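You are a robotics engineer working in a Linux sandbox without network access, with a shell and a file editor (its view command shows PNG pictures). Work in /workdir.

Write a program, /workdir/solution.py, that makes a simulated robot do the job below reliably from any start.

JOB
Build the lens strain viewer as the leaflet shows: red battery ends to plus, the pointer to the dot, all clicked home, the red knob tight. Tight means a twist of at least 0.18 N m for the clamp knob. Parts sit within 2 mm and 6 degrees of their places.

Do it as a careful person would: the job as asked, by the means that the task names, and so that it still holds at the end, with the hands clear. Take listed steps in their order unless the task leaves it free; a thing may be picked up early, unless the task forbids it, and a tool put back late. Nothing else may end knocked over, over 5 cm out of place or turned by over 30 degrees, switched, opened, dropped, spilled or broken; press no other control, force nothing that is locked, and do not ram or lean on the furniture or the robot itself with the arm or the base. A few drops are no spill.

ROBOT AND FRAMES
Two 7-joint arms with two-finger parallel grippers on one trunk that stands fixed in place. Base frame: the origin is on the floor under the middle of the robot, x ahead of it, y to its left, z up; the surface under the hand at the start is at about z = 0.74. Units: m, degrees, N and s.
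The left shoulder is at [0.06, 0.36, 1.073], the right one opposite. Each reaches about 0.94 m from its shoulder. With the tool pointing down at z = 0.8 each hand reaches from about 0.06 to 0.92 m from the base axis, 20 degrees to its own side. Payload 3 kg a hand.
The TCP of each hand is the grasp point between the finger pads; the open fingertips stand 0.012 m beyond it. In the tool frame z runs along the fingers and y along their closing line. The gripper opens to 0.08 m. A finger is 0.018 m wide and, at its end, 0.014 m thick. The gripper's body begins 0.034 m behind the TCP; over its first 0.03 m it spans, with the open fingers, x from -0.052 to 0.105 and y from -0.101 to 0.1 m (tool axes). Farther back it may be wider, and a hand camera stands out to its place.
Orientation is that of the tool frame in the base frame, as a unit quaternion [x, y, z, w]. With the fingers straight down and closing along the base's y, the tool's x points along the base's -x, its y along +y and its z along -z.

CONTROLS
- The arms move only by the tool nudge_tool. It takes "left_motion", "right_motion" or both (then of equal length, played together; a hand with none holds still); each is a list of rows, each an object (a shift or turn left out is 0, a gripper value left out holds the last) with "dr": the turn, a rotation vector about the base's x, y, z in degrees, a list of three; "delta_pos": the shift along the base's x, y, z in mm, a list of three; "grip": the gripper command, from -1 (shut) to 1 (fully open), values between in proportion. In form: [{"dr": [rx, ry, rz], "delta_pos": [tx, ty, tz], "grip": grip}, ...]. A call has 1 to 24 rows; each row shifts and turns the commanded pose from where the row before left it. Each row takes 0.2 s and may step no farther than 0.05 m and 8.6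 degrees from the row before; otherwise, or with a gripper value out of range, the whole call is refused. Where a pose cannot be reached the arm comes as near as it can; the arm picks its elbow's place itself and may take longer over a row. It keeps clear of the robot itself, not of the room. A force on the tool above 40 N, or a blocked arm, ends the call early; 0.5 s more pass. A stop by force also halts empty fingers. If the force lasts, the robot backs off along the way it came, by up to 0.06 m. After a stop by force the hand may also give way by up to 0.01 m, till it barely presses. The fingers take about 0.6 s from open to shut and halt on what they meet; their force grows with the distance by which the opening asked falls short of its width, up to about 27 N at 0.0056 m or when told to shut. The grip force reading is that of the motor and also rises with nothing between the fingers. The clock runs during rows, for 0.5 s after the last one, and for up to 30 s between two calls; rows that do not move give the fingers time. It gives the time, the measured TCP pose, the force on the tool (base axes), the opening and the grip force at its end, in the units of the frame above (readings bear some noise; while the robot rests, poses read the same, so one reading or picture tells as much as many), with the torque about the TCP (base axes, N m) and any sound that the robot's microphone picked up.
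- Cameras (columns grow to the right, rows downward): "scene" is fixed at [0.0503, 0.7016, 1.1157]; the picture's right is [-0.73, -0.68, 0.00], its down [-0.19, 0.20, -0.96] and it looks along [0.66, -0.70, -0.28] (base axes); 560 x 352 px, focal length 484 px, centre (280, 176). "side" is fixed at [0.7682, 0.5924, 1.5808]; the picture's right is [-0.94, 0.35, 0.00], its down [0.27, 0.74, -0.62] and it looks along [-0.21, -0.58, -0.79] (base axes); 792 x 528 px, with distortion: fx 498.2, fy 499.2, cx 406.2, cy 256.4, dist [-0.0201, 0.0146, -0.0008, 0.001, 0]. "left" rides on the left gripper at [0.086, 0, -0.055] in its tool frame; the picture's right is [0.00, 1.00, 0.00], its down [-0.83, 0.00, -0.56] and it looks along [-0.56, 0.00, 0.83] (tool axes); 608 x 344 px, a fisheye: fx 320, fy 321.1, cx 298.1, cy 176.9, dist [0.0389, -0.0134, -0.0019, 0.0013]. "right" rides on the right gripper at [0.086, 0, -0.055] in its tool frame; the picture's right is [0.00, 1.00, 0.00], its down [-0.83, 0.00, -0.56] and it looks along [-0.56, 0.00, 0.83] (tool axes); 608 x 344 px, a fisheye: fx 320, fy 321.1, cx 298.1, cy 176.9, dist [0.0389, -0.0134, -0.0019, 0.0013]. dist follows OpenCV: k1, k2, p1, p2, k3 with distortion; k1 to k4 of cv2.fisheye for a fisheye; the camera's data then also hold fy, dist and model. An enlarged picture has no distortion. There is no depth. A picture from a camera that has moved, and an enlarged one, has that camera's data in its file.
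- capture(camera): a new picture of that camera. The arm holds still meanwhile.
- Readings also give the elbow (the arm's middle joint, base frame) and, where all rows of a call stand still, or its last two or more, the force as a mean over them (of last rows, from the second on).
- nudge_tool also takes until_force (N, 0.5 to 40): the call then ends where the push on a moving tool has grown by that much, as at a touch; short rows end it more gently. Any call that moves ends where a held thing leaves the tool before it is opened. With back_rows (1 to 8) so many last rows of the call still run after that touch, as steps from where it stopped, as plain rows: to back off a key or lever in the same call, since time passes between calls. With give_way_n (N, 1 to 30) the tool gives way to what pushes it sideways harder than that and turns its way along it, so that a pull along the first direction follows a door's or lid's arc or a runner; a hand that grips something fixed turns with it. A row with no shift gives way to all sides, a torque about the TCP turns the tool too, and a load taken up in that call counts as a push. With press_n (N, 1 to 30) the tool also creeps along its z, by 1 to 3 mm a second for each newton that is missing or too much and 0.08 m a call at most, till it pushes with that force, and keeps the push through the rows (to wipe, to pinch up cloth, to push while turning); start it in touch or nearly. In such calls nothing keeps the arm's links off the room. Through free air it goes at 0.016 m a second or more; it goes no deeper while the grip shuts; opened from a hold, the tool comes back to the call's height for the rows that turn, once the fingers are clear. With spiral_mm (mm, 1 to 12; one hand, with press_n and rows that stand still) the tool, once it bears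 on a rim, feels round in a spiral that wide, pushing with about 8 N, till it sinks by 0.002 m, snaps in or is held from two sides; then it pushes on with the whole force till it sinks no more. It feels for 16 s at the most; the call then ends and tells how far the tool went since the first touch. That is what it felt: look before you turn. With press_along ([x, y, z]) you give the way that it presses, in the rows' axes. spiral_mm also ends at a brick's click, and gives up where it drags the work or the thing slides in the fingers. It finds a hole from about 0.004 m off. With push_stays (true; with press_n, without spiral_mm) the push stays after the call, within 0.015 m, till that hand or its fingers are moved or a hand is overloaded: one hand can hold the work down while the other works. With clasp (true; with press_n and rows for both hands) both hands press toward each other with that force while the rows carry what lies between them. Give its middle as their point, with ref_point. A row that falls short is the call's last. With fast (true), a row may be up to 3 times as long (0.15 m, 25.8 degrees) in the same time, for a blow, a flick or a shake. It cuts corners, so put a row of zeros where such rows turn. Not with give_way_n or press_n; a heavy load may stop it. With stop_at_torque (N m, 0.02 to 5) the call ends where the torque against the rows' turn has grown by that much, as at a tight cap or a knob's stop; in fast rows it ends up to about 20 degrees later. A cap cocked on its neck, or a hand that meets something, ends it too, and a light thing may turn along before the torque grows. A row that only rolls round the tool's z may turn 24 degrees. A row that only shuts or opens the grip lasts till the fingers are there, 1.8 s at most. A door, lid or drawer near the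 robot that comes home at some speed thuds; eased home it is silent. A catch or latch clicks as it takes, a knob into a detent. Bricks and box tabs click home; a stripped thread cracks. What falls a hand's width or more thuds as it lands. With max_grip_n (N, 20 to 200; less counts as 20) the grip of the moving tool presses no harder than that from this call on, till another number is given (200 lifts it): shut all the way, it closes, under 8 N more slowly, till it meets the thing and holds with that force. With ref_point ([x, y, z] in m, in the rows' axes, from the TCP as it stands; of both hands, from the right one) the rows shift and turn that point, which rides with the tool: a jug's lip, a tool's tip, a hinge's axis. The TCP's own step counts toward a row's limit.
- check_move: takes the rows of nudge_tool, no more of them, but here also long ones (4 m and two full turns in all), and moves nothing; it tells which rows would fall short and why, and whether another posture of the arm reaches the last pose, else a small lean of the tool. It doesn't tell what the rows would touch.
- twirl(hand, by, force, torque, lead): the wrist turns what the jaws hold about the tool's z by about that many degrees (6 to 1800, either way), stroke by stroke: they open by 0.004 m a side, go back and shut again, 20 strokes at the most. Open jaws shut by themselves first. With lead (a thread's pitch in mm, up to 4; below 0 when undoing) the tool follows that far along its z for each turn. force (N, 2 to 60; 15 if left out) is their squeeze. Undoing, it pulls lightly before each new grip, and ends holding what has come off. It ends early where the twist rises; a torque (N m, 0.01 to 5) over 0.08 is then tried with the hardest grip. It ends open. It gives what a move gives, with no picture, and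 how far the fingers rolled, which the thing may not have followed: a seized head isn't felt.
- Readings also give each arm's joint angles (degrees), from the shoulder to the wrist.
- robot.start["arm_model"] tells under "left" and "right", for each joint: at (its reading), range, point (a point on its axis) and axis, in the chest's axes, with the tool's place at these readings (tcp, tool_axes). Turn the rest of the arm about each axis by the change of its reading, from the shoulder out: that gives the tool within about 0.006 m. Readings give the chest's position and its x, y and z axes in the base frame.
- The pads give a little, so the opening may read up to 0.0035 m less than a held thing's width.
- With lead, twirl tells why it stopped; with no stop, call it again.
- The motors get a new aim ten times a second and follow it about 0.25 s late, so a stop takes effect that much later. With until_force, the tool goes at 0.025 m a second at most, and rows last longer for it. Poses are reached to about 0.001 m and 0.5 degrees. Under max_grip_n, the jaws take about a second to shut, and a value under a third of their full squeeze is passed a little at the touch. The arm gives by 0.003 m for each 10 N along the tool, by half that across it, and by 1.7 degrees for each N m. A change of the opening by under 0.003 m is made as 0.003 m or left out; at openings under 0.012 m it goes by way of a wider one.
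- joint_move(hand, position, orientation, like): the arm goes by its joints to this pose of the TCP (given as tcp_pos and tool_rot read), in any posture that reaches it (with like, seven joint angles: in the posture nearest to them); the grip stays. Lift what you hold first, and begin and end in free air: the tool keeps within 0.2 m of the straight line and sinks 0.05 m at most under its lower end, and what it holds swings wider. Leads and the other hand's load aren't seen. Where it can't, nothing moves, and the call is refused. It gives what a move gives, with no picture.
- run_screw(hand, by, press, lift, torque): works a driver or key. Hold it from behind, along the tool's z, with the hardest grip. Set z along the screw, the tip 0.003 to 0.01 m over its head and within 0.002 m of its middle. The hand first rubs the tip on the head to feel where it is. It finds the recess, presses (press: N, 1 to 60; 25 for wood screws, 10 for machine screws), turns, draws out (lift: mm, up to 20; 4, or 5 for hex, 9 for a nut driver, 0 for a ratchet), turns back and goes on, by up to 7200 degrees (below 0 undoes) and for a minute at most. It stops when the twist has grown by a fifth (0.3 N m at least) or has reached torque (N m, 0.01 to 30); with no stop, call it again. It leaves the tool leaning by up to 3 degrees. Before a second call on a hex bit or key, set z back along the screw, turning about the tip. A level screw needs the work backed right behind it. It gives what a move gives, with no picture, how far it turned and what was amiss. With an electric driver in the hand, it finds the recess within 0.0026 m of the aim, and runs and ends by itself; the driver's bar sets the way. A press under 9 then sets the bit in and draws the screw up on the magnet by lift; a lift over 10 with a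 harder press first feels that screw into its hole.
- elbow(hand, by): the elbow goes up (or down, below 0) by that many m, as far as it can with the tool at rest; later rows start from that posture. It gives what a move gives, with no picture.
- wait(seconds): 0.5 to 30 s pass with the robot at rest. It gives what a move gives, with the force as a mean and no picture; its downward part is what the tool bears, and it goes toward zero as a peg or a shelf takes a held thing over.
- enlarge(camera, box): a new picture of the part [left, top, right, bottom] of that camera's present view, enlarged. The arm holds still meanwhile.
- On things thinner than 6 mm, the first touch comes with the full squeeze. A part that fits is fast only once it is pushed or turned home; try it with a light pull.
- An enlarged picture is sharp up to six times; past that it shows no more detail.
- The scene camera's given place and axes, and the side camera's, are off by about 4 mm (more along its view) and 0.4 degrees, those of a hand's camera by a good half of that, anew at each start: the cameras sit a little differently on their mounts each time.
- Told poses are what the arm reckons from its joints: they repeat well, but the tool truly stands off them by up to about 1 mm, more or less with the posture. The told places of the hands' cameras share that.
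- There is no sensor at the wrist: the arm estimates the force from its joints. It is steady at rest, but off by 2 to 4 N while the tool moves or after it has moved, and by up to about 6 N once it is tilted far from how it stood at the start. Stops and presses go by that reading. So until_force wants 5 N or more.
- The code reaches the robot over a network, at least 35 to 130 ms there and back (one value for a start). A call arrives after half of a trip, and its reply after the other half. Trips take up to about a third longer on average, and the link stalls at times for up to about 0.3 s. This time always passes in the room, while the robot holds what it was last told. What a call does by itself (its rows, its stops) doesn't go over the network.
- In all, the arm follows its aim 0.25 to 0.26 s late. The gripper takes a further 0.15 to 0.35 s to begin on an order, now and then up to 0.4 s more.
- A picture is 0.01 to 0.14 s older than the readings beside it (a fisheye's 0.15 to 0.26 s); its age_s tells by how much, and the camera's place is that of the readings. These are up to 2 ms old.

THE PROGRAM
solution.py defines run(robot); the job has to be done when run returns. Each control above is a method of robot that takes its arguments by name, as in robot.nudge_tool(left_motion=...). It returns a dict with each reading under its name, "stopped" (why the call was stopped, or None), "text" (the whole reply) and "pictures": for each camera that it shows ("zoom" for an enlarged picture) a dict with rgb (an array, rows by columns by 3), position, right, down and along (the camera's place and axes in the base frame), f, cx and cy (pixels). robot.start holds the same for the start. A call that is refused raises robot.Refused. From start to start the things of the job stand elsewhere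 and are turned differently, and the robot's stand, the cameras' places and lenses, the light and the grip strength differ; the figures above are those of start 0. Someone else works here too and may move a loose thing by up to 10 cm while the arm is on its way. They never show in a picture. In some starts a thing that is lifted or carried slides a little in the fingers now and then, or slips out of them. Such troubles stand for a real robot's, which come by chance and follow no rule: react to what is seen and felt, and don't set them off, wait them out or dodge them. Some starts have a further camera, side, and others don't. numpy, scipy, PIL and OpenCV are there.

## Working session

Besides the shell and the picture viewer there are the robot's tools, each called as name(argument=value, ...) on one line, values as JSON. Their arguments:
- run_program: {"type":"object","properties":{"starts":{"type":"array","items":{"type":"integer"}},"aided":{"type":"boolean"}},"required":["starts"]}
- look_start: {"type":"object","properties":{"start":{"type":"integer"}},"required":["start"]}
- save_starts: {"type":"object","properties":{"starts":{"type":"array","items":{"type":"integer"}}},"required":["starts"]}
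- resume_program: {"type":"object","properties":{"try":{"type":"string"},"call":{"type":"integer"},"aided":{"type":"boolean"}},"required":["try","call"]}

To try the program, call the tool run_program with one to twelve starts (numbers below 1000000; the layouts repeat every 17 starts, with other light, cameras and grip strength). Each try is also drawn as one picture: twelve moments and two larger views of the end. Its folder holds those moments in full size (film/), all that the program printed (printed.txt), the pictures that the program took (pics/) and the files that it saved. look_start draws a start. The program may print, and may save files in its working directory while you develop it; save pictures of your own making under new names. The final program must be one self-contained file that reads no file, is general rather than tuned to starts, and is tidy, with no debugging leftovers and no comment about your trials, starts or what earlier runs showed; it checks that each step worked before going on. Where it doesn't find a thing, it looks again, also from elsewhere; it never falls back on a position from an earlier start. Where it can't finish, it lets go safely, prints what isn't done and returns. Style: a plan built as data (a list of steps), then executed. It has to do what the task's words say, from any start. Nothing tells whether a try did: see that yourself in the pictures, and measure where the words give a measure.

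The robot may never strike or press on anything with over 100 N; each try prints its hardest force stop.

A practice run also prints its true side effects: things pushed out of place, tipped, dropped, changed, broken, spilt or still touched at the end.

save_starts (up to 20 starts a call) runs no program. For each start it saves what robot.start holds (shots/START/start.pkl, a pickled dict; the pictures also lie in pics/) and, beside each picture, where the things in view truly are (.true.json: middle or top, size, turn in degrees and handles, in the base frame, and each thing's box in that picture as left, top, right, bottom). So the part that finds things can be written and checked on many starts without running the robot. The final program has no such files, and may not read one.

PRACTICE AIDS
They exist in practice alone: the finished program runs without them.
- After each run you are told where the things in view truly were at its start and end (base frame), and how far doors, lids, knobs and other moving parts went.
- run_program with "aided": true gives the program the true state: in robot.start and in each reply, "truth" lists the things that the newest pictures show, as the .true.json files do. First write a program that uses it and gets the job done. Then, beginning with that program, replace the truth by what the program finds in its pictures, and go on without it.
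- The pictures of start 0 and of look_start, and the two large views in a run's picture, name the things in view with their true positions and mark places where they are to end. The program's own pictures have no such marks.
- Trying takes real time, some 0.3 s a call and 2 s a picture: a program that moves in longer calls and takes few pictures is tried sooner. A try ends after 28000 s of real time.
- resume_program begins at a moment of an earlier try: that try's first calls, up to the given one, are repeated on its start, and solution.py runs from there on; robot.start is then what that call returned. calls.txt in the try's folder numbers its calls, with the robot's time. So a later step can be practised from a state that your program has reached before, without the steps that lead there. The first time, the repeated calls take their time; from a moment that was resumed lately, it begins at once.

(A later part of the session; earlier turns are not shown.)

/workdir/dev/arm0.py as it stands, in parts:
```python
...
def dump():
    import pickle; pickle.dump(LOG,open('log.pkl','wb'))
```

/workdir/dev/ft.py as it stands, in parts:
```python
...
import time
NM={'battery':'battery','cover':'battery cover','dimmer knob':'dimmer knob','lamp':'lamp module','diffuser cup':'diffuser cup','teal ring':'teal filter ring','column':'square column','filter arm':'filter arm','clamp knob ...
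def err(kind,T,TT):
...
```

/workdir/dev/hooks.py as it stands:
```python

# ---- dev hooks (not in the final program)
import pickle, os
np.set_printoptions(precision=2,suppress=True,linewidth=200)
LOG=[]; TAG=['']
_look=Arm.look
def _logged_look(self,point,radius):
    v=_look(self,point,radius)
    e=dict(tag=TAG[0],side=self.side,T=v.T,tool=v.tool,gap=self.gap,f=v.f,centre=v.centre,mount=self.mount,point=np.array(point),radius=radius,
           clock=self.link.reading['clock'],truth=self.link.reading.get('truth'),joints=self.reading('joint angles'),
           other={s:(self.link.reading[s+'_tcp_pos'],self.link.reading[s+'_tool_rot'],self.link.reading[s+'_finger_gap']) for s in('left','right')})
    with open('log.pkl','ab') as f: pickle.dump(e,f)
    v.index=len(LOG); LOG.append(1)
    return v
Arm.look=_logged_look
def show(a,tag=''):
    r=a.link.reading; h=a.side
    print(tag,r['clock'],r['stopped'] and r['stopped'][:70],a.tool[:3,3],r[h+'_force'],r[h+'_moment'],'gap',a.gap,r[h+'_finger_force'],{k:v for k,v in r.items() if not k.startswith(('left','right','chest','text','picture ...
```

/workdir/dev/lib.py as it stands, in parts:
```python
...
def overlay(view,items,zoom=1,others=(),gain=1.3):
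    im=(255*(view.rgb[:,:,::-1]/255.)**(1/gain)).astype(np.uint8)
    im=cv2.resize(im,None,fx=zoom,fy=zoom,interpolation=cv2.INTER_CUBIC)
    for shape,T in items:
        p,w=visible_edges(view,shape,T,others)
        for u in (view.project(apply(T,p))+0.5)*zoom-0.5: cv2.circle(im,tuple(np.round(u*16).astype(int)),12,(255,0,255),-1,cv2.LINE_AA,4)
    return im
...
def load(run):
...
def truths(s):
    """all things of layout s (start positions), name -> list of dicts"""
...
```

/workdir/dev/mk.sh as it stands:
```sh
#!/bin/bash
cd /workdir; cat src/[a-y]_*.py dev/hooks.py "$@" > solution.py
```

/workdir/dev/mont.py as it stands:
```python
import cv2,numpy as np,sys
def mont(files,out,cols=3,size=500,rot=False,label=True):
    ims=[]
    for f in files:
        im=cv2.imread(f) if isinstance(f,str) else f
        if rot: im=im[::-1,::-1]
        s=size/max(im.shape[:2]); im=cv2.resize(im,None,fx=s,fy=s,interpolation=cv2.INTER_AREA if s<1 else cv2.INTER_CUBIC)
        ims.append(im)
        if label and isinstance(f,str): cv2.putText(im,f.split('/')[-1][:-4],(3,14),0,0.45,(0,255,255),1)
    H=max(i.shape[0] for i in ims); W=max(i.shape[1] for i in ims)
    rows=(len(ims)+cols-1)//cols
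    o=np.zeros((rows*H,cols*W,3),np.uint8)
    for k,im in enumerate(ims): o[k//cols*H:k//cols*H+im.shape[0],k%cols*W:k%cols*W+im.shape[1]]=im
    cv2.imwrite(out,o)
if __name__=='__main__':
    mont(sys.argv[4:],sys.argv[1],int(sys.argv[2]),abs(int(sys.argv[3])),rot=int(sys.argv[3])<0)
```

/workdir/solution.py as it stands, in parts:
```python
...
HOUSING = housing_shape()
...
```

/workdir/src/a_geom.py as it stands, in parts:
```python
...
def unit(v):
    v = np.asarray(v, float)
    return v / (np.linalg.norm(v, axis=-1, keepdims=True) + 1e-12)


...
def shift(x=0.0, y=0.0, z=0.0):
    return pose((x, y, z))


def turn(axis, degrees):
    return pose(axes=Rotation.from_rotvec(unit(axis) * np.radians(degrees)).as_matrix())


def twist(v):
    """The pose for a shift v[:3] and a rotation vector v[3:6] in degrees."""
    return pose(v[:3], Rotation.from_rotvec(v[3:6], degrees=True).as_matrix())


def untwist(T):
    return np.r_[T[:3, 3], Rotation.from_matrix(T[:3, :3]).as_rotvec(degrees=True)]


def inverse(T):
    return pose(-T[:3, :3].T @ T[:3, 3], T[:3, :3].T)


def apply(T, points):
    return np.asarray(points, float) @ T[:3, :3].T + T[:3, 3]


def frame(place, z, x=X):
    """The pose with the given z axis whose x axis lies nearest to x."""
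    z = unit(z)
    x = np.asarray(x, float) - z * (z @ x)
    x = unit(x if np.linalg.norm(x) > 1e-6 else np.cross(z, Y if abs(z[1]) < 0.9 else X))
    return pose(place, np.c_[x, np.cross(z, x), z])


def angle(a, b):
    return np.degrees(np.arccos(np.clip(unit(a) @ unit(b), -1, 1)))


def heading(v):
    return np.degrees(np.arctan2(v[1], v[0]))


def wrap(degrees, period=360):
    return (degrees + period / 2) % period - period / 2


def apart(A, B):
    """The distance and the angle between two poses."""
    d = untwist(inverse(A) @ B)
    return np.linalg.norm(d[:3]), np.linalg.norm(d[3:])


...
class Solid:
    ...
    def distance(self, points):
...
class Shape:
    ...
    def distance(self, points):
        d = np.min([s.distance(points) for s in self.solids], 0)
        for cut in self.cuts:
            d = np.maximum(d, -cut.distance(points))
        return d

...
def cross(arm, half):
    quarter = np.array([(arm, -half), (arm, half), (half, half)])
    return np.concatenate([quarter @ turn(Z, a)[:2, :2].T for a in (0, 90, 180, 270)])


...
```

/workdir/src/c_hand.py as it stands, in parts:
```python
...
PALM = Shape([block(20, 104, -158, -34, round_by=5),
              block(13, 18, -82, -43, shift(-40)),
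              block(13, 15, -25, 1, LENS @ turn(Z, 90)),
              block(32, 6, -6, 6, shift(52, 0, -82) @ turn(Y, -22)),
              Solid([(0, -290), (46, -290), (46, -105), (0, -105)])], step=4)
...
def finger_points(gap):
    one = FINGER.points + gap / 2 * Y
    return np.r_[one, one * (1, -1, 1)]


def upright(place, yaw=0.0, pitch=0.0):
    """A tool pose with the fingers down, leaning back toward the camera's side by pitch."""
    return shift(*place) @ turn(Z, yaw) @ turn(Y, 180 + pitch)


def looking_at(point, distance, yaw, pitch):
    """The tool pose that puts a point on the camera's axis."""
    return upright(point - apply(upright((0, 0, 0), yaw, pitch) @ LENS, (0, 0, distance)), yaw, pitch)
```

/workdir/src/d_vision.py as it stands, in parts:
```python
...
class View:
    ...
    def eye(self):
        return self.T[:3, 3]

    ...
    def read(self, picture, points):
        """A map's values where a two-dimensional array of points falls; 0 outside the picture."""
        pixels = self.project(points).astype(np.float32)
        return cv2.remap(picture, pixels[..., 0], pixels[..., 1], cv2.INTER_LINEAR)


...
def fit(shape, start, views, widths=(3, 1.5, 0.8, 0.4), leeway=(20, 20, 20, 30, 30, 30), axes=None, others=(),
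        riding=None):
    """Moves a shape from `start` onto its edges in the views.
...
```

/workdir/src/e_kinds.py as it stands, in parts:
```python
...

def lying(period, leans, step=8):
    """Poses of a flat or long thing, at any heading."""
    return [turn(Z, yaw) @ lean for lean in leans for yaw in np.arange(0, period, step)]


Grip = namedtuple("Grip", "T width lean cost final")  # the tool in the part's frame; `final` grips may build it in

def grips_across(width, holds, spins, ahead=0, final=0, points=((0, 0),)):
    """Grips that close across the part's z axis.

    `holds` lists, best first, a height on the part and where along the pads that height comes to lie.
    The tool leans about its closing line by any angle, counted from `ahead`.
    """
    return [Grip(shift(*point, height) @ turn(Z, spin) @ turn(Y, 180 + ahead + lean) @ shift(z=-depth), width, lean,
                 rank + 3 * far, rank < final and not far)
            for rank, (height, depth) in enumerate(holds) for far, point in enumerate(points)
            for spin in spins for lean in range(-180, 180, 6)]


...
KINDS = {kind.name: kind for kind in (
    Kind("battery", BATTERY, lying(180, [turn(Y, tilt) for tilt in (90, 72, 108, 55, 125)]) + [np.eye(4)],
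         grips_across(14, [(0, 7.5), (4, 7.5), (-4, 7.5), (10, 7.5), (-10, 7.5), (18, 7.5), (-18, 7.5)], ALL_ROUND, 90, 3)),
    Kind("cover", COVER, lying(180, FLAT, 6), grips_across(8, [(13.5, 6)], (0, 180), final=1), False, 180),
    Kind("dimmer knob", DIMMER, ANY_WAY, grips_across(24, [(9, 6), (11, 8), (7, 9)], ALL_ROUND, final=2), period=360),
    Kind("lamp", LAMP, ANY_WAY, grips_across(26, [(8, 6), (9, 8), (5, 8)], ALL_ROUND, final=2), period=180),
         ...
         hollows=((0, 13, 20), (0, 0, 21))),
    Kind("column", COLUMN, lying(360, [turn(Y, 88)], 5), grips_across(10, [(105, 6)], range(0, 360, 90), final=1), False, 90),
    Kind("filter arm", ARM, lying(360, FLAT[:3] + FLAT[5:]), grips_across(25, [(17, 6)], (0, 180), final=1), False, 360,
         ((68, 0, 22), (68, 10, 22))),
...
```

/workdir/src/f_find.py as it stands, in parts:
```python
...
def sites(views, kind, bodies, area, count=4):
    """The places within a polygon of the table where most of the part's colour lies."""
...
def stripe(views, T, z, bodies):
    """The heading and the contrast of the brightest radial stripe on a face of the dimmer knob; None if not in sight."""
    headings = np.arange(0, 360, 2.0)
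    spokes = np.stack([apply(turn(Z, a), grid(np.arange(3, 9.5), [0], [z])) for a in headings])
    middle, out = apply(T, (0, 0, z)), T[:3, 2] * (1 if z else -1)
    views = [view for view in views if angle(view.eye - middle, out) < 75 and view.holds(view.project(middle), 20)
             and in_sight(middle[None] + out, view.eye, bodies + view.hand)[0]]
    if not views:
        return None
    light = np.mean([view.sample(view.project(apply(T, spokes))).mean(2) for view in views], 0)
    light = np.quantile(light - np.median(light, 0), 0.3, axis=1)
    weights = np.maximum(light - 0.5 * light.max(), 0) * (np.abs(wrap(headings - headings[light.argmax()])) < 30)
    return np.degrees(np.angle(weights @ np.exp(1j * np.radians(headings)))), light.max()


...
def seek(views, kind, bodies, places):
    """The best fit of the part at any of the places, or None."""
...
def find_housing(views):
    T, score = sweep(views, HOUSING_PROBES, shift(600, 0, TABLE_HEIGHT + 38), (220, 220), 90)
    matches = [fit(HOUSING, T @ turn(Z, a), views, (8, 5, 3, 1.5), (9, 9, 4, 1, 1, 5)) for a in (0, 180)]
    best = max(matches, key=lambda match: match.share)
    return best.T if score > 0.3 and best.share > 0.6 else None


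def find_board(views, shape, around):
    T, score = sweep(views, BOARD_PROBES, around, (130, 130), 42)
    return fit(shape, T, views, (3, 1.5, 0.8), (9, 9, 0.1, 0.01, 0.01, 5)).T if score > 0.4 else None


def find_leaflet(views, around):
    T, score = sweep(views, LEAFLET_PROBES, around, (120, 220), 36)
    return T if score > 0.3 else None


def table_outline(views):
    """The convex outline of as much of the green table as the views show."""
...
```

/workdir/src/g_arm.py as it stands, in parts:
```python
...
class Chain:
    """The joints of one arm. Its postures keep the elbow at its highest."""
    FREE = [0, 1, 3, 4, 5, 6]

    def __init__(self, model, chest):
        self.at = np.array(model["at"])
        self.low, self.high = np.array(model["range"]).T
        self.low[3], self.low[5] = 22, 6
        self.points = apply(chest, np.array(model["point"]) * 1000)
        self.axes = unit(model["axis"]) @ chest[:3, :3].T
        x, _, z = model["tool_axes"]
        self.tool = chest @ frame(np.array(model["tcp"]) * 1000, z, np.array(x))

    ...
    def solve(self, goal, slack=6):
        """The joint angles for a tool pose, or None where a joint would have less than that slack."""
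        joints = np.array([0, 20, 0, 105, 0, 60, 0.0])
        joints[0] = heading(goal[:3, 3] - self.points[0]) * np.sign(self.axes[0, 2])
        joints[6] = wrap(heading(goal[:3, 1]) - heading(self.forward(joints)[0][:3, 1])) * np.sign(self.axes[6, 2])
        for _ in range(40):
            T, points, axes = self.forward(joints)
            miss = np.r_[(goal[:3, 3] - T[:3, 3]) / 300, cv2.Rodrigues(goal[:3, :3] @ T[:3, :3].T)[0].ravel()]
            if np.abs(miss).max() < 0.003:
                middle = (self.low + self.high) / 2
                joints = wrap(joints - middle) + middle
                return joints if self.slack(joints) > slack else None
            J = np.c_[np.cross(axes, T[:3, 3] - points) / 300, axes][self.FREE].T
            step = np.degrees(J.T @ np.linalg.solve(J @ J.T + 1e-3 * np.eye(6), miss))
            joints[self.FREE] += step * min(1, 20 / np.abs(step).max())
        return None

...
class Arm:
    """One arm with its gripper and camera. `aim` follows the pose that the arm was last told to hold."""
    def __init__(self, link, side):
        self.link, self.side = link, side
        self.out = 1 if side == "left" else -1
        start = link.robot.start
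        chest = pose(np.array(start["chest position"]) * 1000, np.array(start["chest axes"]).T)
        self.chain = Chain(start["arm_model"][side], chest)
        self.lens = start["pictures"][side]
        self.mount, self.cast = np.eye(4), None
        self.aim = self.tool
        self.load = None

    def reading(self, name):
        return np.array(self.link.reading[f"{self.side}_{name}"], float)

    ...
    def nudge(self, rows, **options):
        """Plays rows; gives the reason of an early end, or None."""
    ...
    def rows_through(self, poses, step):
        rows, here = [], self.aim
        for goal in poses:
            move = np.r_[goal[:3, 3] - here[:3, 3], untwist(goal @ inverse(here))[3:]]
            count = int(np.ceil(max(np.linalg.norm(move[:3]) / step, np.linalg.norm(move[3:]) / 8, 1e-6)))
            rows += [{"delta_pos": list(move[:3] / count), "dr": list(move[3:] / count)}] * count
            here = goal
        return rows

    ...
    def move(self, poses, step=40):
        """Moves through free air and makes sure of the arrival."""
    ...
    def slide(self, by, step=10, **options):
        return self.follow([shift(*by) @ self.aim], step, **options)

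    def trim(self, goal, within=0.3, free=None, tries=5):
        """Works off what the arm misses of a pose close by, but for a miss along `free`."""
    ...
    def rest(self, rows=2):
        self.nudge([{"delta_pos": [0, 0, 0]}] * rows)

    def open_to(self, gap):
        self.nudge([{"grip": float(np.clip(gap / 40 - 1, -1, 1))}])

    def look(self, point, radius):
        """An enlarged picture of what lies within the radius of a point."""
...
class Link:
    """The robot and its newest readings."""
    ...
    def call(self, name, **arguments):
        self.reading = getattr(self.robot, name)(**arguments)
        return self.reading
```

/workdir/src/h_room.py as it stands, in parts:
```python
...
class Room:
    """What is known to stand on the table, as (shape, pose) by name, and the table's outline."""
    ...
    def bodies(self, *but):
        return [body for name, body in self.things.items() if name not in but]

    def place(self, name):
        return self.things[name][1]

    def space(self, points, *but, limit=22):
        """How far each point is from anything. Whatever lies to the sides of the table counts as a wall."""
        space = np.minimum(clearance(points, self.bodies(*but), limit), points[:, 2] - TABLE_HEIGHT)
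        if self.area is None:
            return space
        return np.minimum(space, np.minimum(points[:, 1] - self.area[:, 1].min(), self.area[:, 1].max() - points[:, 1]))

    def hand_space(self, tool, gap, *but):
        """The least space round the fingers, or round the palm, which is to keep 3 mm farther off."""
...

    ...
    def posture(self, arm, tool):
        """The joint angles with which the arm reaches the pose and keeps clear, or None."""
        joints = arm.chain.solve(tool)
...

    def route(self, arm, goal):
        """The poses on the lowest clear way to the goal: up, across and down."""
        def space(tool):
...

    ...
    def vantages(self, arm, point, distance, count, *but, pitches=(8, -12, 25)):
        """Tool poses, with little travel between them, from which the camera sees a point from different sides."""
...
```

```bash
cd /workdir; cat > src/i_grip.py <<'E'


# ---------------------------------------------------------------- choosing a grip

Hold = namedtuple("Hold", "grip width opening goal")  # the tool in the part's frame, and where the part is to go


def way_in(tool):
    """The direction, as near to straight down as can be, in which the open fingers pass a part."""
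    return unit(-Z + tool[:3, 1] * tool[2, 1])


def opening_for(room, arm, name, grip, width, margin):
    """The widest handy opening with which the hand can come to a grip, and a price for the lack of space; or None."""
    shape, T = room.things[name]
    tool = T @ grip
    if shape.distance(apply(grip, PALM.points)).min() < 2 or room.hand_space(tool, width, name) < margin:
        return None
    for play, price in ((9, 0), (6, 5), (4, 12), (2.5, 25)):
        opening = min(80, width + 2 * play)
        spaces = [room.hand_space(shift(*-back * way_in(tool)) @ tool, opening, name) for back in (0, 3, 14, 26, 40)]
        if min(spaces) > margin and shape.distance(apply(grip, finger_points(opening))).min() > 1:
            reached = all(room.posture(arm, shift(*-back * way_in(tool)) @ tool) is not None for back in (0, 45))
            return (opening, price + 6 * max(0, 3.5 - min(spaces[1:]))) if reached else None
    return None


def choose_hold(room, arm, name, kind, aims, margin):
    """The cheapest way to take a part to one of its aims, or None.

    `aims(grip, spin)` lists (price, pose, others) for a grip: poses for the part, each with what lies there beside the room.
    """
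    T = room.place(name)
    tilted = kind.round and np.hypot(*T[2, :2]) > 0.06
    spin = turn(Z, heading(T[2, :2]) if tilted else 0)
    options = []
    for grip in kind.grips:
        tool = T @ spin @ grip.T
        if tool[2, 2] < -0.55 and abs(tool[2, 1]) < 0.45:
            price = 8 * grip.cost + 0.2 * angle(tool[:3, 2], -Z) + 40 * abs(tool[2, 1]) + awkward(arm, tool)
            goals = sorted(aims(grip, spin), key=lambda aim: aim[0])
            if goals:
                options.append((price + goals[0][0], price, grip, goals))
    best, least, tried = None, np.inf, {}
    for bound, price, grip, goals in sorted(options, key=lambda option: option[0]):
        if bound >= least:
            break
        found = opening_for(room, arm, name, spin @ grip.T, grip.width, margin)
        for more, goal in goals if found else ():
            tool = goal @ spin @ grip.T
            if price + found[1] + more >= least:
                break
            key = tool.round(1).tobytes()
            if key not in tried:
                tried[key] = room.hand_space(tool, grip.width + 5, name) > min(margin, 0.4) \
                    and all(room.posture(arm, shift(z=up) @ tool) is not None for up in (0, 60))
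            if tried[key]:
                best, least = Hold(spin @ grip.T, grip.width, found[0], goal), price + found[1] + more
    return best


def awkward(arm, tool):
    """A small price for turning the hand away from the middle of its range."""
    return abs(wrap(heading(tool[:3, 1]) - 90 + 45 * arm.out)) / 30


def seat_aims(arm, kind, seat, lean):
    """Aims for grips that build the part in, with the tool leaning by so much at most."""
    def aims(grip, spin):
        if not grip.final or abs(grip.lean) > lean:
            return []
        poses = [seat @ turn(Z, a) for a in np.arange(0, 360, kind.period or 15)]
        poses = poses if kind.period else [T @ inverse(spin) for T in poses]
        tools = [T @ spin @ grip.T for T in poses]
        return [(0.8 * abs(grip.lean) + awkward(arm, tool), T) for T, tool in zip(poses, tools)
                if abs(tool[2, 1]) < 0.02 and tool[2, 2] < -0.5]
    return aims
E
cat > dev/t4.py <<'E'
NM={'battery':'battery','cover':'battery cover','dimmer knob':'dimmer knob','lamp':'lamp module','diffuser cup':'diffuser cup','teal ring':'teal filter ring','column':'square column','filter arm':'filter arm','clamp knob':'clamp knob','yellow ring':'yellow filter ring','eyepiece':'eyepiece'}
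def go(room,a,T): a.move(room.route(a,T)); a.rest(1)
def say(a,tag):
    r=a.link.reading; h=a.side
    snd=[l for l in r['text'].split('\n') if not l.startswith(('left','right','chest','clock','truth','stops so','hardest'))]
    print('   ',tag,'%.1f'%r['clock'],a.tool[:3,3].round(1),r[h+'_force'],r[h+'_moment'],'gap %.1f'%a.gap,' '.join(snd)[:260])
def look_round(room,a,p,d,r,n,*but,**k):
    vs=[]
    for T in room.vantages(a,p,d,n,*but,**k): go(room,a,T); vs.append(a.look(p,r))
    return vs
def calib(room,a):
    H=room.place('housing'); TAG[0]='housing'
    vs=look_round(room,a,H[:3,3],210,125,4,'housing')
    seen=[(v.T,inverse(v.T)@fit(HOUSING,H,[v],(8,5,3,1.5,0.8,0.5)).T) for v in vs]
    def res(x):
        G=H@shift(*x[6:9])@turn(Z,x[9])
        return np.concatenate([untwist(inverse(G)@c@twist(x[:6])@rel)/[.3,.3,.3,.1,.1,.07] for c,rel in seen]+[x[:6]/[2,2,2.5,.25,.25,.25],x[8:9]/0.5])
    r=least_squares(res,np.zeros(10)); print('calib',a.side,r.x.round(2),r.cost)
    a.mount=twist(r.x[:6]); room.things['housing']=(HOUSING,H@shift(*r.x[6:9])@turn(Z,r.x[9]))
def park(room,a): go(room,a,upright((430,a.out*360,1060)))
def survey(link,room,arms):
    for a in arms.values(): park(room,a)
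    S={}; V=[]
    for side,a in arms.items():
        TAG[0]='first'; p=np.array([600,0,760.]); go(room,a,looking_at(p,400,-60*a.out,5)); v=a.look(p,270)
        if 'housing' not in room.things: room.things['housing']=(HOUSING,find_housing([v]))
        calib(room,a); v.T=v.T@a.mount; V.append(v); H=room.place('housing'); print('H',untwist(H))
        p=apply(H,(-10,a.out*290,-18)); TAG[0]='survey'; S[side]=[]
        for yaw,pitch in ((0,8),(-90,18),(-180,18)):
            T=looking_at(p,400,yaw*a.out,pitch)
            if a.chain.solve(T) is not None: go(room,a,T); S[side].append(a.look(p,270))
        park(room,a); V+=S[side]
        sh=LEFT_BOARD if side=='left' else RIGHT_BOARD
        room.things[side+' board']=(sh,find_board(S[side],sh,H@shift(-35,280*a.out,-26)))
    room.things['leaflet']=(LEAFLET,find_leaflet(V,H@shift(200,0,-38))); room.area=table_outline(V)
    room.things['column']=(COLUMN,fit(COLUMN,room.place('left board')@shift(70,-80,2.3),S['left'],(2,1,.6),(1,1,1,.5,.5,1),others=room.bodies()).T)
    for name in ('filter arm','cover','battery 1','battery 2','eyepiece','teal ring','yellow ring','diffuser cup','clamp knob','lamp','dimmer knob'):
        k=KINDS[name.rstrip(' 12')]; vs=S['left' if k.name in('filter arm','cover','battery') else 'right']
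        m=seek(vs,k,room.bodies(),sites(vs,k,room.bodies(),room.area))
        if m is None: print(name,'MISSING'); continue
        room.things[name]=(k.shape,m.T); print(name,untwist(m.T).round(1),'%.2f'%m.share)
def save(room,arms,name='state.pkl'):
    pickle.dump(dict(things={n:T for n,(s,T) in room.things.items()},area=room.area,arms={s:(a.mount,a.cast,a.aim) for s,a in arms.items()},start={k:v for k,v in START.items()}),open(name,'wb'))
START={}
def begin(robot,state=None):
    if state:
        st=pickle.load(open(state,'rb')); now=dict(robot.start)
        for k in('arm_model','pictures'): robot.start[k]=st['start'][k]
    START.update(robot.start)
    link=Link(robot); arms={s:Arm(link,s) for s in('left','right')}; room=Room()
    if state:
        SHP={'housing':HOUSING,'left board':LEFT_BOARD,'right board':RIGHT_BOARD,'leaflet':LEAFLET}
        room.things={n:(SHP.get(n) or KINDS[n.rstrip(' 12')].shape,T) for n,T in st['things'].items()}; room.area=st['area']
        for s,a in arms.items(): a.mount,a.cast=st['arms'][s][:2]
    return link,room,arms
def truth_of(link,kind,T):
    c=apply(T,kind.shape.middle-[0,0,3.9*(kind.shape is LAMP)]); L=[t for t in link.reading.get('truth') or [] if t['name']==NM[kind.name]]
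    if not L: return None
    t=min(L,key=lambda t:np.linalg.norm(np.array(t['centre'])*1000-c)); return (c-np.array(t['centre'])*1000).round(1),round(angle(T[:3,2],Z),1),t['tilt'],round(heading(T[:3,0]),1),t['yaw']
def pick(link,room,a,name,seat,lean=12):
    kind=KINDS[name.rstrip(' 12')]; shape,T=room.things[name]; p=apply(T,shape.middle); TAG[0]=name+' near'; print(name)
    vs=look_round(room,a,p,150+1.2*shape.reach,shape.reach+25,2,name)
    m=seek(vs,kind,room.bodies(name),[p]) if name!='column' else fit(shape,T,vs,others=room.bodies(name))
    room.things[name]=(shape,m.T)
    hold=choose_hold(room,a,name,kind,seat_aims(a,kind,seat,lean),1.0)
    tool=m.T@hold.grip; way=way_in(tool); a.open_to(hold.opening); go(room,a,shift(*-40*way)@tool)
    TAG[0]=name+' pre'; v=a.look(p,shape.reach+12); m2=fit(shape,m.T,vs+[v],(1.5,.8,.4),(2,2,2,3,3,3),others=room.bodies(name))
    print('    fit',m.share.round(2),m2.share.round(2),untwist(inverse(m.T)@m2.T),'open',hold.opening,truth_of(link,kind,m2.T))
    tool=m2.T@hold.grip; a.move([shift(*-9*way)@tool],20); a.trim(shift(*-9*way)@tool); stop=a.slide(9*way,3,until_force=8); say(a,'down')
    a.open_to(0); a.rest(2); say(a,'shut'); del room.things[name]
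    a.load=(shape,inverse(hold.grip)); a.slide(25*Z,8); say(a,'lift')
    return kind,hold
def hover(link,room,a,kind,hold,entry,support='housing'):
    shape=kind.shape; goal=hold.goal
    go(room,a,shift(z=entry+14)@goal@hold.grip); TAG[0]=kind.name+' hover'
    v=a.look(apply(v_tool(a)@a.load[1],shape.middle),shape.reach+8)
    m=fit(shape,a.load[1],[v],(2.5,1.5,.8,.4),(2,.4,2,.7,5,1),riding=[v.tool],others=room.bodies()); print('    inhand',untwist(m.T@hold.grip),m.share.round(2)); a.load=(shape,m.T)
    w=a.look(goal[:3,3],90); sh,H=room.things[support]
    h=fit(sh,H,[w],(2.5,1.5,.8,.4),(2,2,1,.02,.02,1),others=room.bodies(support)+[(shape,w.tool@m.T)]); print('    support',untwist(inverse(H)@h.T),h.share.round(2))
    return h.T@inverse(H)@goal
def v_tool(a): return a.tool
def lower(link,room,a,kind,goal,entry,force=7):
    tool=goal@inverse(a.load[1]); above=shift(z=entry+2.5)@tool
    a.move([above],5); a.trim(above,free=Z); say(a,'above')
    a.slide(-(entry+4)*Z,2,until_force=force); say(a,'touch %.1f'%(a.tool[2,3]-tool[2,3]))
    return tool
def push(a,tool,n,**k):
    a.nudge([{'delta_pos':[0,0,0]}]*10,press_n=n,**k); say(a,'press %d: %.1f'%(n,a.tool[2,3]-tool[2,3]))
def release(link,room,a,name,kind,hold,goal):
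    a.open_to(hold.width+5); a.rest(1); say(a,'open'); a.load=None; a.aim=a.tool; a.slide(30*Z,5); room.things[name]=(kind.shape,goal)
    TAG[0]=name+' built'; v=a.look(apply(goal,kind.shape.middle),kind.shape.reach+15); a.link.call('capture',camera=a.side); print('    built',truth_of(link,kind,goal))
def build(link,room,a,name,seat,entry,support='housing',lean=12,forces=(15,28)):
    kind,hold=pick(link,room,a,name,room.place(support)@seat,lean)
    goal=hover(link,room,a,kind,hold,entry,support); tool=lower(link,room,a,kind,goal,entry)
    for n in forces: push(a,tool,n)
    release(link,room,a,name,kind,hold,goal); save(room,ARMS,'state_%s.pkl'%name.replace(' ','_'))
ARMS={}
E
cat > dev/r.py <<'E'
def run(robot):
    link,room,arms=begin(robot); ARMS.update(arms); L,R=arms['left'],arms['right']
    survey(link,room,arms); save(room,arms)
    build(link,room,L,'battery 1',frame((-37,-28.5,-12.5),-Y),18)
    build(link,room,L,'battery 2',frame((-37,28.5,-12.5),-Y),18)
    build(link,room,L,'cover',shift(-37,0,-3.3)@turn(Z,90),3.3)
    park(room,L)
    build(link,room,R,'dimmer knob',shift(31,-66,1)@turn(Z,180),9)
E
dev/mk.sh dev/t4.py dev/r.py; python -c "import solution"
```

```text
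(no output)
```

run_program(starts=[13], aided=true)

```text
start 13: the program crashed; ended at 150 s after 69 calls; force stops 0; side effects: none; picture: runs/013_start13/film.png
truly, at the start (base frame, m): diffuser cup middle [0.409, -0.288, 0.766], turned -69.0 degrees; teal filter ring middle [0.519, -0.318, 0.758], turned 79.0 degrees; filter arm middle [0.513, 0.372, 0.771], turned -96.0 degrees; yellow filter ring middle [0.451, -0.194, 0.761], turned 26.0 degrees; eyepiece middle [0.571, -0.149, 0.76], turned -90.0 degrees; battery middle [0.557, 0.23, 0.747], turned 86.0 degrees; battery middle [0.443, 0.247, 0.759], turned 34.0 degrees; battery cover middle [0.317, 0.282, 0.761], turned -28.0 degrees; lamp module middle [0.345, -0.16, 0.764], turned -80.0 degrees; square column middle [0.494, 0.252, 0.821], turned -96.0 degrees; clamp knob middle [0.432, -0.107, 0.759], turned 40.0 degrees; dimmer knob middle [0.404, -0.35, 0.76], turned 177.0 degrees; strain viewer leaflet middle [0.719, -0.006, 0.873], turned -94.0 degrees; right strain viewer parts board middle [0.444, -0.229, 0.75], turned -80.0 degrees; left strain viewer parts board middle [0.434, 0.339, 0.755], turned -96.0 degrees; viewer housing middle [0.479, 0.055, 0.764], turned -90.0 degrees
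truly, at the end (base frame, m): diffuser cup middle [0.409, -0.288, 0.766], turned -69.0 degrees; teal filter ring middle [0.519, -0.318, 0.758], turned 79.0 degrees; filter arm middle [0.513, 0.372, 0.771], turned -96.0 degrees; yellow filter ring middle [0.451, -0.194, 0.761], turned 26.0 degrees; eyepiece middle [0.571, -0.149, 0.76], turned -90.0 degrees; battery middle [0.557, 0.23, 0.747], turned 86.0 degrees; battery middle [0.443, 0.247, 0.759], turned 34.0 degrees; battery cover middle [0.317, 0.282, 0.761], turned -28.0 degrees; lamp module middle [0.345, -0.16, 0.764], turned -80.0 degrees; square column middle [0.494, 0.252, 0.821], turned -96.0 degrees; clamp knob middle [0.432, -0.107, 0.759], turned 40.0 degrees; dimmer knob middle [0.404, -0.35, 0.76], turned 177.0 degrees; left strain viewer parts board middle [0.434, 0.339, 0.755], turned -96.0 degrees; viewer housing middle [0.479, 0.055, 0.764], turned -90.0 degrees; right strain viewer parts board middle [0.444, -0.229, 0.75], turned -80.0 degrees; strain viewer leaflet middle [0.719, -0.006, 0.873], turned -94.0 degrees
calib left [ 0.97 -0.36 -0.37  0.18  0.03 -0.15 -0.29  1.29 -0.31  0.15] 4.100817725735564
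H [478.89  54.8  778.85   0.01  -0.15   0.06]
calib right [ 1.91 -0.46  1.86 -0.11  0.11  0.24 -0.02  0.54 -0.16 -0.01] 5.780649490807918
H [478.87  55.33 778.69   0.01  -0.15   0.05]
filter arm [517.5 412.9 757.   -0.4  -0.1 -96.3] 0.74
cover [316.7 282.2 750.8   1.2   1.1 151.4] 0.83
battery 1 [442.9 246.9 757.6 -25.1  89.6  27.5] 0.89
battery 2 [556.3 229.9 746.1 -65.5  69.9  67.4] 0.76
eyepiece [ 564.3 -150.   747.8   -4.7   29.6    4.8] 0.78
teal ring [ 518.  -317.4  751.9    0.5    4.4    0. ] 0.79
yellow ring [ 450.9 -192.2  750.8    7.7    5.  -101. ] 0.74
diffuser cup [ 409.4 -287.7  752.7   -0.1   -1.2   -2. ] 0.91
clamp knob [ 430.6 -106.2  751.8    9.5   -3.5  122.2] 0.76
lamp [ 345.6 -160.8  760.6   -7.4   -1.8    0.1] 0.84
dimmer knob [ 404.1 -349.1  752.7    2.3    0.    88.1] 0.81
battery 1
Traceback (most recent call last):
  File "solution.py", line 1284, in run
    build(link,room,L,'battery 1',frame((-37,-28.5,-12.5),-Y),18)
    ~~~~~^^^^^^^^^^^^^^^^^^^^^^^^^^^^^^^^^^^^^^^^^^^^^^^^^^^^^^^^
  File "solution.py", line 1276, in build
    kind,hold=pick(link,room,a,name,room.place(support)@seat,lean)
              ~~~~^^^^^^^^^^^^^^^^^^^^^^^^^^^^^^^^^^^^^^^^^^^^^^^^
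  File "solution.py", line 1249, in pick
    tool=m.T@hold.grip; way=way_in(tool); a.open_to(hold.opening); go(room,a,shift(*-40*way)@tool)
             ^^^^^^^^^
AttributeError: 'NoneType' object has no attribute 'grip'
```

```bash
cd /workdir/dev; cat > off.py <<'E'
from lib import *
exec(open('/workdir/dev/t4.py').read())
class Fake:
    def __init__(s,start): s.start=start
def offline(state):
    st=pickle.load(open(state,'rb')); return begin(Fake(dict(st['start'])),state)
E
cat > d1.py <<'E'
from off import *
link,room,arms=offline('/workdir/runs/013_start13/state.pkl'); L=arms['left']
k=KINDS['battery']; H=room.place('housing'); seat=H@frame((-37,-28.5,-12.5),-Y)
aims=seat_aims(L,k,seat,12); T=room.place('battery 1'); spin=turn(Z,heading(T[2,:2]))
for g in k.grips:
    if g.lean==0 and g.cost==0:
        tool=T@spin@g.T
        if tool[2,2]<-.99:
            A=aims(g,spin); print(tool.round(2),A,opening_for(room,L,'battery 1',spin@g.T,14,1))
            for _,G in A:
                t=G@spin@g.T; P=apply(t,finger_points(19)); d=room.space(P); print(room.hand_space(t,19),apply(inverse(H),P[d.argmin()]),room.posture(L,t))
E
python d1.py
```

```text
[[  0.83   0.55  -0.03 443.1 ]
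 [  0.55  -0.83  -0.02 247.07]
 [ -0.03   0.    -1.   765.08]
 [  0.     0.     0.     1.  ]] [(np.float64(4.501558658129396), array([[  0.04,   1.  ,   0.  , 441.92],
       [  0.  ,   0.  ,  -1.  ,  26.81],
       [ -1.  ,   0.04,  -0.  , 766.09],
       [  0.  ,   0.  ,   0.  ,   1.  ]]))] None
0.4000000059604645 [-61.79 -38.44  -0.12] None
```

```bash
cd /workdir; python - <<'E'
s=open('src/e_kinds.py').read()
s=s.replace('''    The tool leans about its closing line by any angle, counted from `ahead`.
    """
    return [Grip(shift(*point, height) @ turn(Z, spin) @ turn(Y, 180 + ahead + lean) @ shift(z=-depth), width, lean,
                 rank + 3 * far, rank < final and not far)''','''    The tool leans about its closing line by any angle, counted from the axis, or from across it for a `lying` part.
    """
    return [Grip(shift(*point, height) @ turn(Z, spin) @ turn(Y, 180 + lean) @ shift(z=-depth), width,
                 wrap(lean - 90, 180) if lying else lean, rank + 3 * far, rank < final and not far)''')
s=s.replace("def grips_across(width, holds, spins, ahead=0, final=0,","def grips_across(width, holds, spins, lying=False, final=0,").replace("ALL_ROUND, 90, 3)","ALL_ROUND, True, 3)")
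s=s.replace("def lying(period","def headings(period").replace('BATTERY, lying(','BATTERY, headings(').replace('COVER, lying(','COVER, headings(').replace('COLUMN, lying(','COLUMN, headings(').replace('ARM, lying(','ARM, headings(')
s=s.replace("def headings(period","def spun(period").replace("headings(","spun(")
open('src/e_kinds.py','w').write(s)
s=open('src/f_find.py').read()
s=s.replace("    return best.T if score > 0.3 and best.share > 0.6 else None","    level = shift(*best.T[:2, 3], TABLE_HEIGHT + 38) @ turn(Z, heading(best.T[:3, 0]))\n    return level if score > 0.3 and best.share > 0.6 else None")
open('src/f_find.py','w').write(s)
E
cd dev; cat > d1.py <<'E'
from off import *
link,room,arms=offline('/workdir/runs/013_start13/state.pkl'); L=arms['left']
V=load('013_start13'); vs=V[-2:]
k=KINDS['battery']; H=room.place('housing'); seat=H@frame((-37,-28.5,-12.5),-Y)
T=room.place('battery 1'); m=seek(vs,k,room.bodies('battery 1'),[T[:3,3]]); print(m.T,m.share); room.things['battery 1']=(BATTERY,m.T)
print([t for t in vs[0].truth if t['name']=='battery'])
import time; t=time.time(); print(choose_hold(room,L,'battery 1',k,seat_aims(L,k,seat,12),1.0),time.time()-t)
cv2.imwrite('/workdir/pics/a.png',np.hstack([overlay(v,[(BATTERY,m.T)]) for v in vs]))
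E
python d1.py
```

```text
[[  0.    -0.56   0.83 442.5 ]
 [  0.     0.83   0.56 246.92]
 [ -1.    -0.     0.   760.  ]
 [  0.     0.     0.     1.  ]] 0.78470254
[{'name': 'battery', 'centre': [0.557, 0.23, 0.747], 'size': [0.05, 0.014, 0.015], 'yaw': 86.0, 'tilt': 0, 'foot_top_z': [0.74, 0.754]}, {'name': 'battery', 'centre': [0.443, 0.247, 0.759], 'size': [0.05, 0.014, 0.015], 'yaw': 34.0, 'tilt': 0, 'foot_top_z': [0.752, 0.766]}]
None 0.6088356971740723
```

```bash
cd /workdir/dev; cat >> d1.py <<'E'
T=m.T; spin=turn(Z,heading(T[2,:2])); aims=seat_aims(L,k,seat,12)
for g in k.grips:
    if g.lean==0 and g.cost==0:
        tool=T@spin@g.T
        if tool[2,2]<-.99:
            A=aims(g,spin); print(heading(tool[:3,1])-90,opening_for(room,L,'battery 1',spin@g.T,14,1),room.hand_space(tool,14,'battery 1'),L.chain.solve(tool,-50),L.chain.low,L.chain.high)
            for _,G in A:
                t=G@spin@g.T; print(heading(t[:3,1])-90,room.hand_space(t,19),L.chain.solve(t,-50))
E
python d1.py | tail -5
```

```text
None 0.6523048877716064
-145.8910631054927 None -1.7999999523162842 [  16.35   19.03    0.    153.89   -0.7     6.99 -128.86] [-164.  -99. -164.   22. -164.    6. -209.] [164.  99. 164. 174. 164. 179. 119.]
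-269.95324025611814 0.4000000059604645 [ 41.08  26.94   0.   134.41  -0.33  18.54 131.43]
34.10893689450691 None -4.800000071525574 [ 16.35  19.03   0.   153.89  -0.7    6.99  51.14] [-164.  -99. -164.   22. -164.    6. -209.] [164.  99. 164. 174. 164. 179. 119.]
-89.95324025611806 0.4000000059604645 [ 41.08  26.94   0.   134.41  -0.33  18.54 -48.57]
```

```bash
cd /workdir/dev; cat > d1.py <<'E'
from off import *
link,room,arms=offline('/workdir/runs/013_start13/state.pkl'); L=arms['left']; R=arms['right']
print(link.robot.start['arm_model']['left']['range'])
for s in range(17):
    TT=truths(s); o=[]
    for n,Ls in TT.items():
        if 'board' in n or 'leaf' in n: continue
        for t in Ls:
            c=np.array(t['centre'])*1000; a=L if n in('battery','battery cover','square column','filter arm','viewer housing') else R
            if 'housing' in n: c=c+(-37,28,0)
            q=a.chain.solve(upright((c[0],c[1],c[2]+4)),-90)
            r=np.hypot(c[0]-60,c[1]-360*a.out)
            if q is None or q[5]<12 or q[3]<35: o.append('%s(%d,%d) r%d %s'%(n[:4]+n[-2:],c[0],c[1],r,None if q is None else q[[3,5]].round().astype(int)))
    print(s,int(TT['viewer housing'][0]['centre'][1]*1000),*o)
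E
python d1.py
```

```text
[[-164.0, 164.0], [-99.0, 99.0], [-164.0, 164.0], [6.0, 174.0], [-164.0, 164.0], [-33.0, 179.0], [-209.0, 119.0]]
0 5 battry(496,246) r450 [144  10]
1 5 diffup(459,-328) r400 [153   7] yellng(476,-198) r446 [145  12] batter(468,420) r412 [151   8]
2 55 diffup(484,-280) r431 [148  11] battry(468,324) r409 [152   8]
3 55 yellng(440,-348) r380 [157   5] batter(450,398) r391 [155   6] clamob(366,-291) r313 [167  -4]
4 -45 diffup(491,-305) r434 [148  11] tealng(474,-387) r414 [151   8] yellng(472,-210) r438 [146  10]
5 55 tealng(482,-317) r424 [149   9] battry(362,401) r304 [168  -6] clamob(462,-155) r451 [144  12] dimmob(433,-112) r447 [144  11]
6 55 tealng(491,-329) r432 [148  10]
7 5 diffup(493,-413) r436 [147  11] battry(442,171) r426 [149   9] lample(410,-154) r406 [152   6]
8 5 yellng(496,-342) r436 [147  11]
9 5 diffup(436,-214) r403 [153   8] tealng(454,-339) r394 [154   6] battry(421,364) r361 [160   3]
10 -95 diffup(358,-370) r298 [170  -4] tealng(380,-442) r330 [165  -1] battry(378,180) r365 [159   3] batter(472,266) r422 [150   9] lample(487,-199) r456 [143  12] clamob(405,-242) r364 [159   2] dimmob(485,-504) r448 [145  12]
11 5
12 55 eyepce(409,-268) r360 [160   3] battry(442,435) r389 [155   5] battry(456,237) r414 [151   8] lample(478,-249) r432 [148  11] dimmob(432,-183) r411 [151   8]
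13 55 diffup(409,-288) r356 [161   3] yellng(451,-194) r424 [149   9] battry(443,247) r399 [154   6] batter(317,282) r268 [175  -8] lample(345,-160) r348 [162   2] clamob(432,-107) r449 [144  12] dimmob(404,-350) r344 [163   1]
14 -45 tealng(476,-446) r424 [149   9] battry(469,171) r450 [144  12] batter(492,313) r434 [147  10] lample(427,-221) r392 [155   6]
15 55 tealng(467,-317) r409 [152   7]
16 5 battry(467,230) r427 [149   9] clamob(465,-206) r433 [147   9] dimmob(462,-273) r411 [151   7]
```

```bash
cd /workdir; python - <<'E'
s=open('src/g_arm.py').read()
s=s.replace('''    """The joints of one arm. Its postures keep the elbow at its highest."""
    FREE = [0, 1, 3, 4, 5, 6]
''','''    """The joints of one arm. Its postures keep the elbow near its highest."""
    READINESS = np.array([1, 1, 0.05, 1, 0.5, 1, 1])
''')
s=s.replace("        self.low[3], self.low[5] = 22, 6\n","        self.low[3] = 22\n")
s=s.replace('''            J = np.c_[np.cross(axes, T[:3, 3] - points) / 300, axes][self.FREE].T
            step = np.degrees(J.T @ np.linalg.solve(J @ J.T + 1e-3 * np.eye(6), miss))
            joints[self.FREE] += step * min(1, 20 / np.abs(step).max())
''','''            J = np.c_[np.cross(axes, T[:3, 3] - points) / 300, axes].T
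            step = np.degrees(self.READINESS * (np.linalg.solve(J * self.READINESS @ J.T + 1e-3 * np.eye(6), miss) @ J))
            joints += step * min(1, 20 / np.abs(step).max())
''')
open('src/g_arm.py','w').write(s)
E
cd dev; cat > d1.py <<'E'
from off import *
import time
link,room,arms=offline('/workdir/runs/013_start13/state.pkl'); L=arms['left']; R=arms['right']
t=time.time()
for x in (317,360,420,600):
    for yaw,p in((0,0),(-90,20),(-90,-20),(0,30),(-180,30),(-90,45),(-200,0),(60,0)):
        q=L.chain.solve(upright((x,300,765),yaw,p),-20); print(None if q is None else q.round().astype(int).tolist(),end=' ')
    print()
print(time.time()-t,L.chain.solve(upright((450,380,1230))),R.chain.solve(upright((450,-380,1230))))
E
python d1.py
cat > r.py <<'E'
def run(robot):
    link=Link(robot); arms={s:Arm(link,s) for s in('left','right')}; room=Room(); L,R=arms['left'],arms['right']
    for a in (L,R): go(room,a,upright((450,a.out*380,1230)))
    for a,pts in((L,[(420,400,0,0),(360,400,0,0),(360,400,-90,20),(360,400,-90,-20),(360,400,0,30),(320,420,0,0),(600,300,0,0),(345,-160,-90,0)]),(R,[(345,-160,0,0),(345,-160,90,30),(404,-350,90,-20),(404,-350,180,30),(600,-200,0,0),(317,282,60,0)])):
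        for x,y,yaw,p in pts:
            T=upright((x,y,810),yaw,p); q=a.chain.solve(T,-5)
            try:
                if q is None: print('no ik'); continue
                sv=a.chain.solve; a.chain.solve=lambda g,slack=0: sv(g,-10); go(room,a,T); a.chain.solve=sv
            except Trouble as e: print(e,link.reading['text'][:300]); a.chain.solve=sv
            print(x,y,yaw,p,q.round().astype(int),a.reading('joint angles').round().astype(int),(a.reading('elbow')*1000).round(),np.round(apart(a.tool,T),1))
        go(room,a,upright((450,a.out*380,1230)))
E
./mk.sh dev/t4.py dev/r.py
```

```text
[13, 12, 0, 176, 0, -8, 13] [13, 11, -1, 165, -69, 21, -10] [15, 11, 1, 165, 96, 19, -169] [11, 14, 0, 158, 9, 37, 2] None [31, 18, -1, 158, -56, 47, -6] [13, 12, 0, 176, 0, -8, -187] [13, 12, 0, 176, 0, -8, 73] 
[11, 14, 0, 169, 0, -3, 11] [13, 14, -2, 160, -63, 22, -17] [12, 14, 2, 160, 86, 19, -161] [9, 18, 0, 151, 7, 41, 3] None [28, 20, -1, 152, -56, 49, -9] [11, 14, 0, 169, 0, -3, -189] [11, 14, 0, 169, 0, -3, 71] 
[9, 17, 0, 159, 0, 3, 9] [13, 18, -2, 152, -55, 23, -27] [7, 18, 3, 152, 72, 20, -150] [8, 23, 0, 140, 5, 47, 3] [25, 34, -9, 167, 5, -49, -166] [25, 24, -2, 144, -56, 50, -15] [9, 17, 0, 159, 0, 3, -191] [9, 17, 0, 159, 0, 3, 69] 
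[6, 32, 0, 127, 0, 22, 6] [11, 33, -2, 122, -35, 33, -50] [1, 32, 3, 124, 41, 28, -124] [5, 43, 0, 101, 3, 66, 4] [20, 37, -13, 139, -5, -26, -163] [20, 39, -3, 113, -51, 57, -33] [6, 32, 0, 127, 0, 22, -194] [6, 32, 0, 127, 0, 22, 66] 
0.028280019760131836 [ -2.95 -30.09  -0.   125.05   0.    85.02  -2.96] [ -2.92 -30.09  -0.   125.06  -0.    85.03  -2.93]
```

run_program(starts=[13])

```text
start 13: the program ran to its end; ended at 103 s after 39 calls; force stops 0; side effects: viewer left is still touched; picture: runs/014_start13/film.png
truly, at the start (base frame, m): diffuser cup middle [0.409, -0.288, 0.766], turned -69.0 degrees; teal filter ring middle [0.519, -0.318, 0.758], turned 79.0 degrees; filter arm middle [0.513, 0.372, 0.771], turned -96.0 degrees; yellow filter ring middle [0.451, -0.194, 0.761], turned 26.0 degrees; eyepiece middle [0.571, -0.149, 0.76], turned -90.0 degrees; battery middle [0.557, 0.23, 0.747], turned 86.0 degrees; battery middle [0.443, 0.247, 0.759], turned 34.0 degrees; battery cover middle [0.317, 0.282, 0.761], turned -28.0 degrees; lamp module middle [0.345, -0.16, 0.764], turned -80.0 degrees; square column middle [0.494, 0.252, 0.821], turned -96.0 degrees; clamp knob middle [0.432, -0.107, 0.759], turned 40.0 degrees; dimmer knob middle [0.404, -0.35, 0.76], turned 177.0 degrees; strain viewer leaflet middle [0.719, -0.006, 0.873], turned -94.0 degrees; right strain viewer parts board middle [0.444, -0.229, 0.75], turned -80.0 degrees; left strain viewer parts board middle [0.434, 0.339, 0.755], turned -96.0 degrees; viewer housing middle [0.479, 0.055, 0.764], turned -90.0 degrees
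truly, at the end (base frame, m): diffuser cup middle [0.409, -0.288, 0.766], turned -69.0 degrees; teal filter ring middle [0.519, -0.318, 0.758], turned 79.0 degrees; filter arm middle [0.387, 0.387, 0.771], turned -138.0 degrees; yellow filter ring middle [0.451, -0.194, 0.761], turned 26.0 degrees; eyepiece middle [0.571, -0.149, 0.76], turned -90.0 degrees; battery middle [0.575, 0.229, 0.747], turned 86.0 degrees; battery middle [0.445, 0.151, 0.747], turned -1.0 degrees; battery cover middle [0.286, 0.174, 0.749], turned -18.0 degrees; lamp module middle [0.345, -0.16, 0.764], turned -80.0 degrees; square column middle [0.323, 0.327, 0.821], turned -133.0 degrees; clamp knob middle [0.432, -0.107, 0.759], turned 40.0 degrees; dimmer knob middle [0.404, -0.35, 0.76], turned 177.0 degrees
420 400 0 0 [ -6   7   0 162   0  11  -6] [  0   6  -5 162   3  11  -9] [ 177.  368. 1378.] [0.6 0.1]
360 400 0 0 [ -8   1   0 172   0   7  -8] [ -1   0  -7 172   0   7  -8] [ 144.  371. 1388.] [0.7 0.1]
360 400 -90 20 [ -8   1   0 166 -66  22 -35] [  0   1  -8 166 -66  22 -35] [ 149.  372. 1387.] [0.4 0.2]
360 400 -90 -20 [  -9    2    0  165   52   25 -149] [  -6    2   -2  165   52   25 -149] [ 151.  374. 1386.] [0.5 0.2]
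360 400 0 30 [ -6   9   0 153  -4  48  -3] [  5   9 -11 153  -2  48  -4] [ 191.  364. 1372.] [0.6 0.2]
320 420 0 0 [-13  -3   0 178   0   5 -13] [ 97  36 -83 170  84  36 -66] [ 117.  158. 1323.] [1.  0.3]
600 300 0 0 [  6  25   0 128   0  27   6] [ 71  54 -64 123  68  52 -35] [ 222.  123. 1229.] [0.3 0.3]
345 -160 -90 0 [ 61  31   0 117   0  32 -29] [110  47 -50 114  52  46 -61] [  29.   88. 1251.] [0.6 0.3]
345 -160 0 0 [ 35   5   0 165   0  10  35] [ 19   6  14 164  -8  10  40] [ 157. -305. 1380.] [0.8 0. ]
345 -160 90 30 [ 43  11  -1 150 -32  45 -20] [ 22  12  19 149 -36  47 -16] [ 182. -281. 1366.] [0.6 0.1]
404 -350 90 -20 [   0    6    1  160   56   24 -142] [ -21    6   22  160   53   23 -140] [ 174. -372. 1379.] [0.8 0.1]
no ik
600 -200 0 0 [ 17  28   0 124   0  29  17] [ 27  28 -10 124   9  29  10] [ 263. -273. 1314.] [0.7 0.2]
317 282 60 0 [68 45  0 92  0 43  8] [62 45  7 92 -7 43 13] [ 183. -108. 1240.] [1.1 0.3]
```

```bash
cd /workdir; ls src runs/014_start13 runs/014_start13/film; python - <<'E'
import cv2
im=cv2.imread('runs/014_start13/film.png'); print(im.shape)
cv2.imwrite('pics/a.png',cv2.resize(im,None,fx=1300/im.shape[1],fy=1300/im.shape[1],interpolation=cv2.INTER_AREA))
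E
```

```text
runs/014_start13:
calls.txt
film
film.png
pics
printed.txt
solution.py

runs/014_start13/film:
00_0s.png
01_9s.png
02_23s.png
03_29s.png
04_39s.png
05_45s.png
06_58s.png
07_67s.png
08_79s.png
09_84s.png
10_98s.png
11_103s.png

src:
a_geom.py
b_models.py
c_hand.py
d_vision.py
e_kinds.py
f_find.py
g_arm.py
h_room.py
i_grip.py
(1000, 1280, 3)
```

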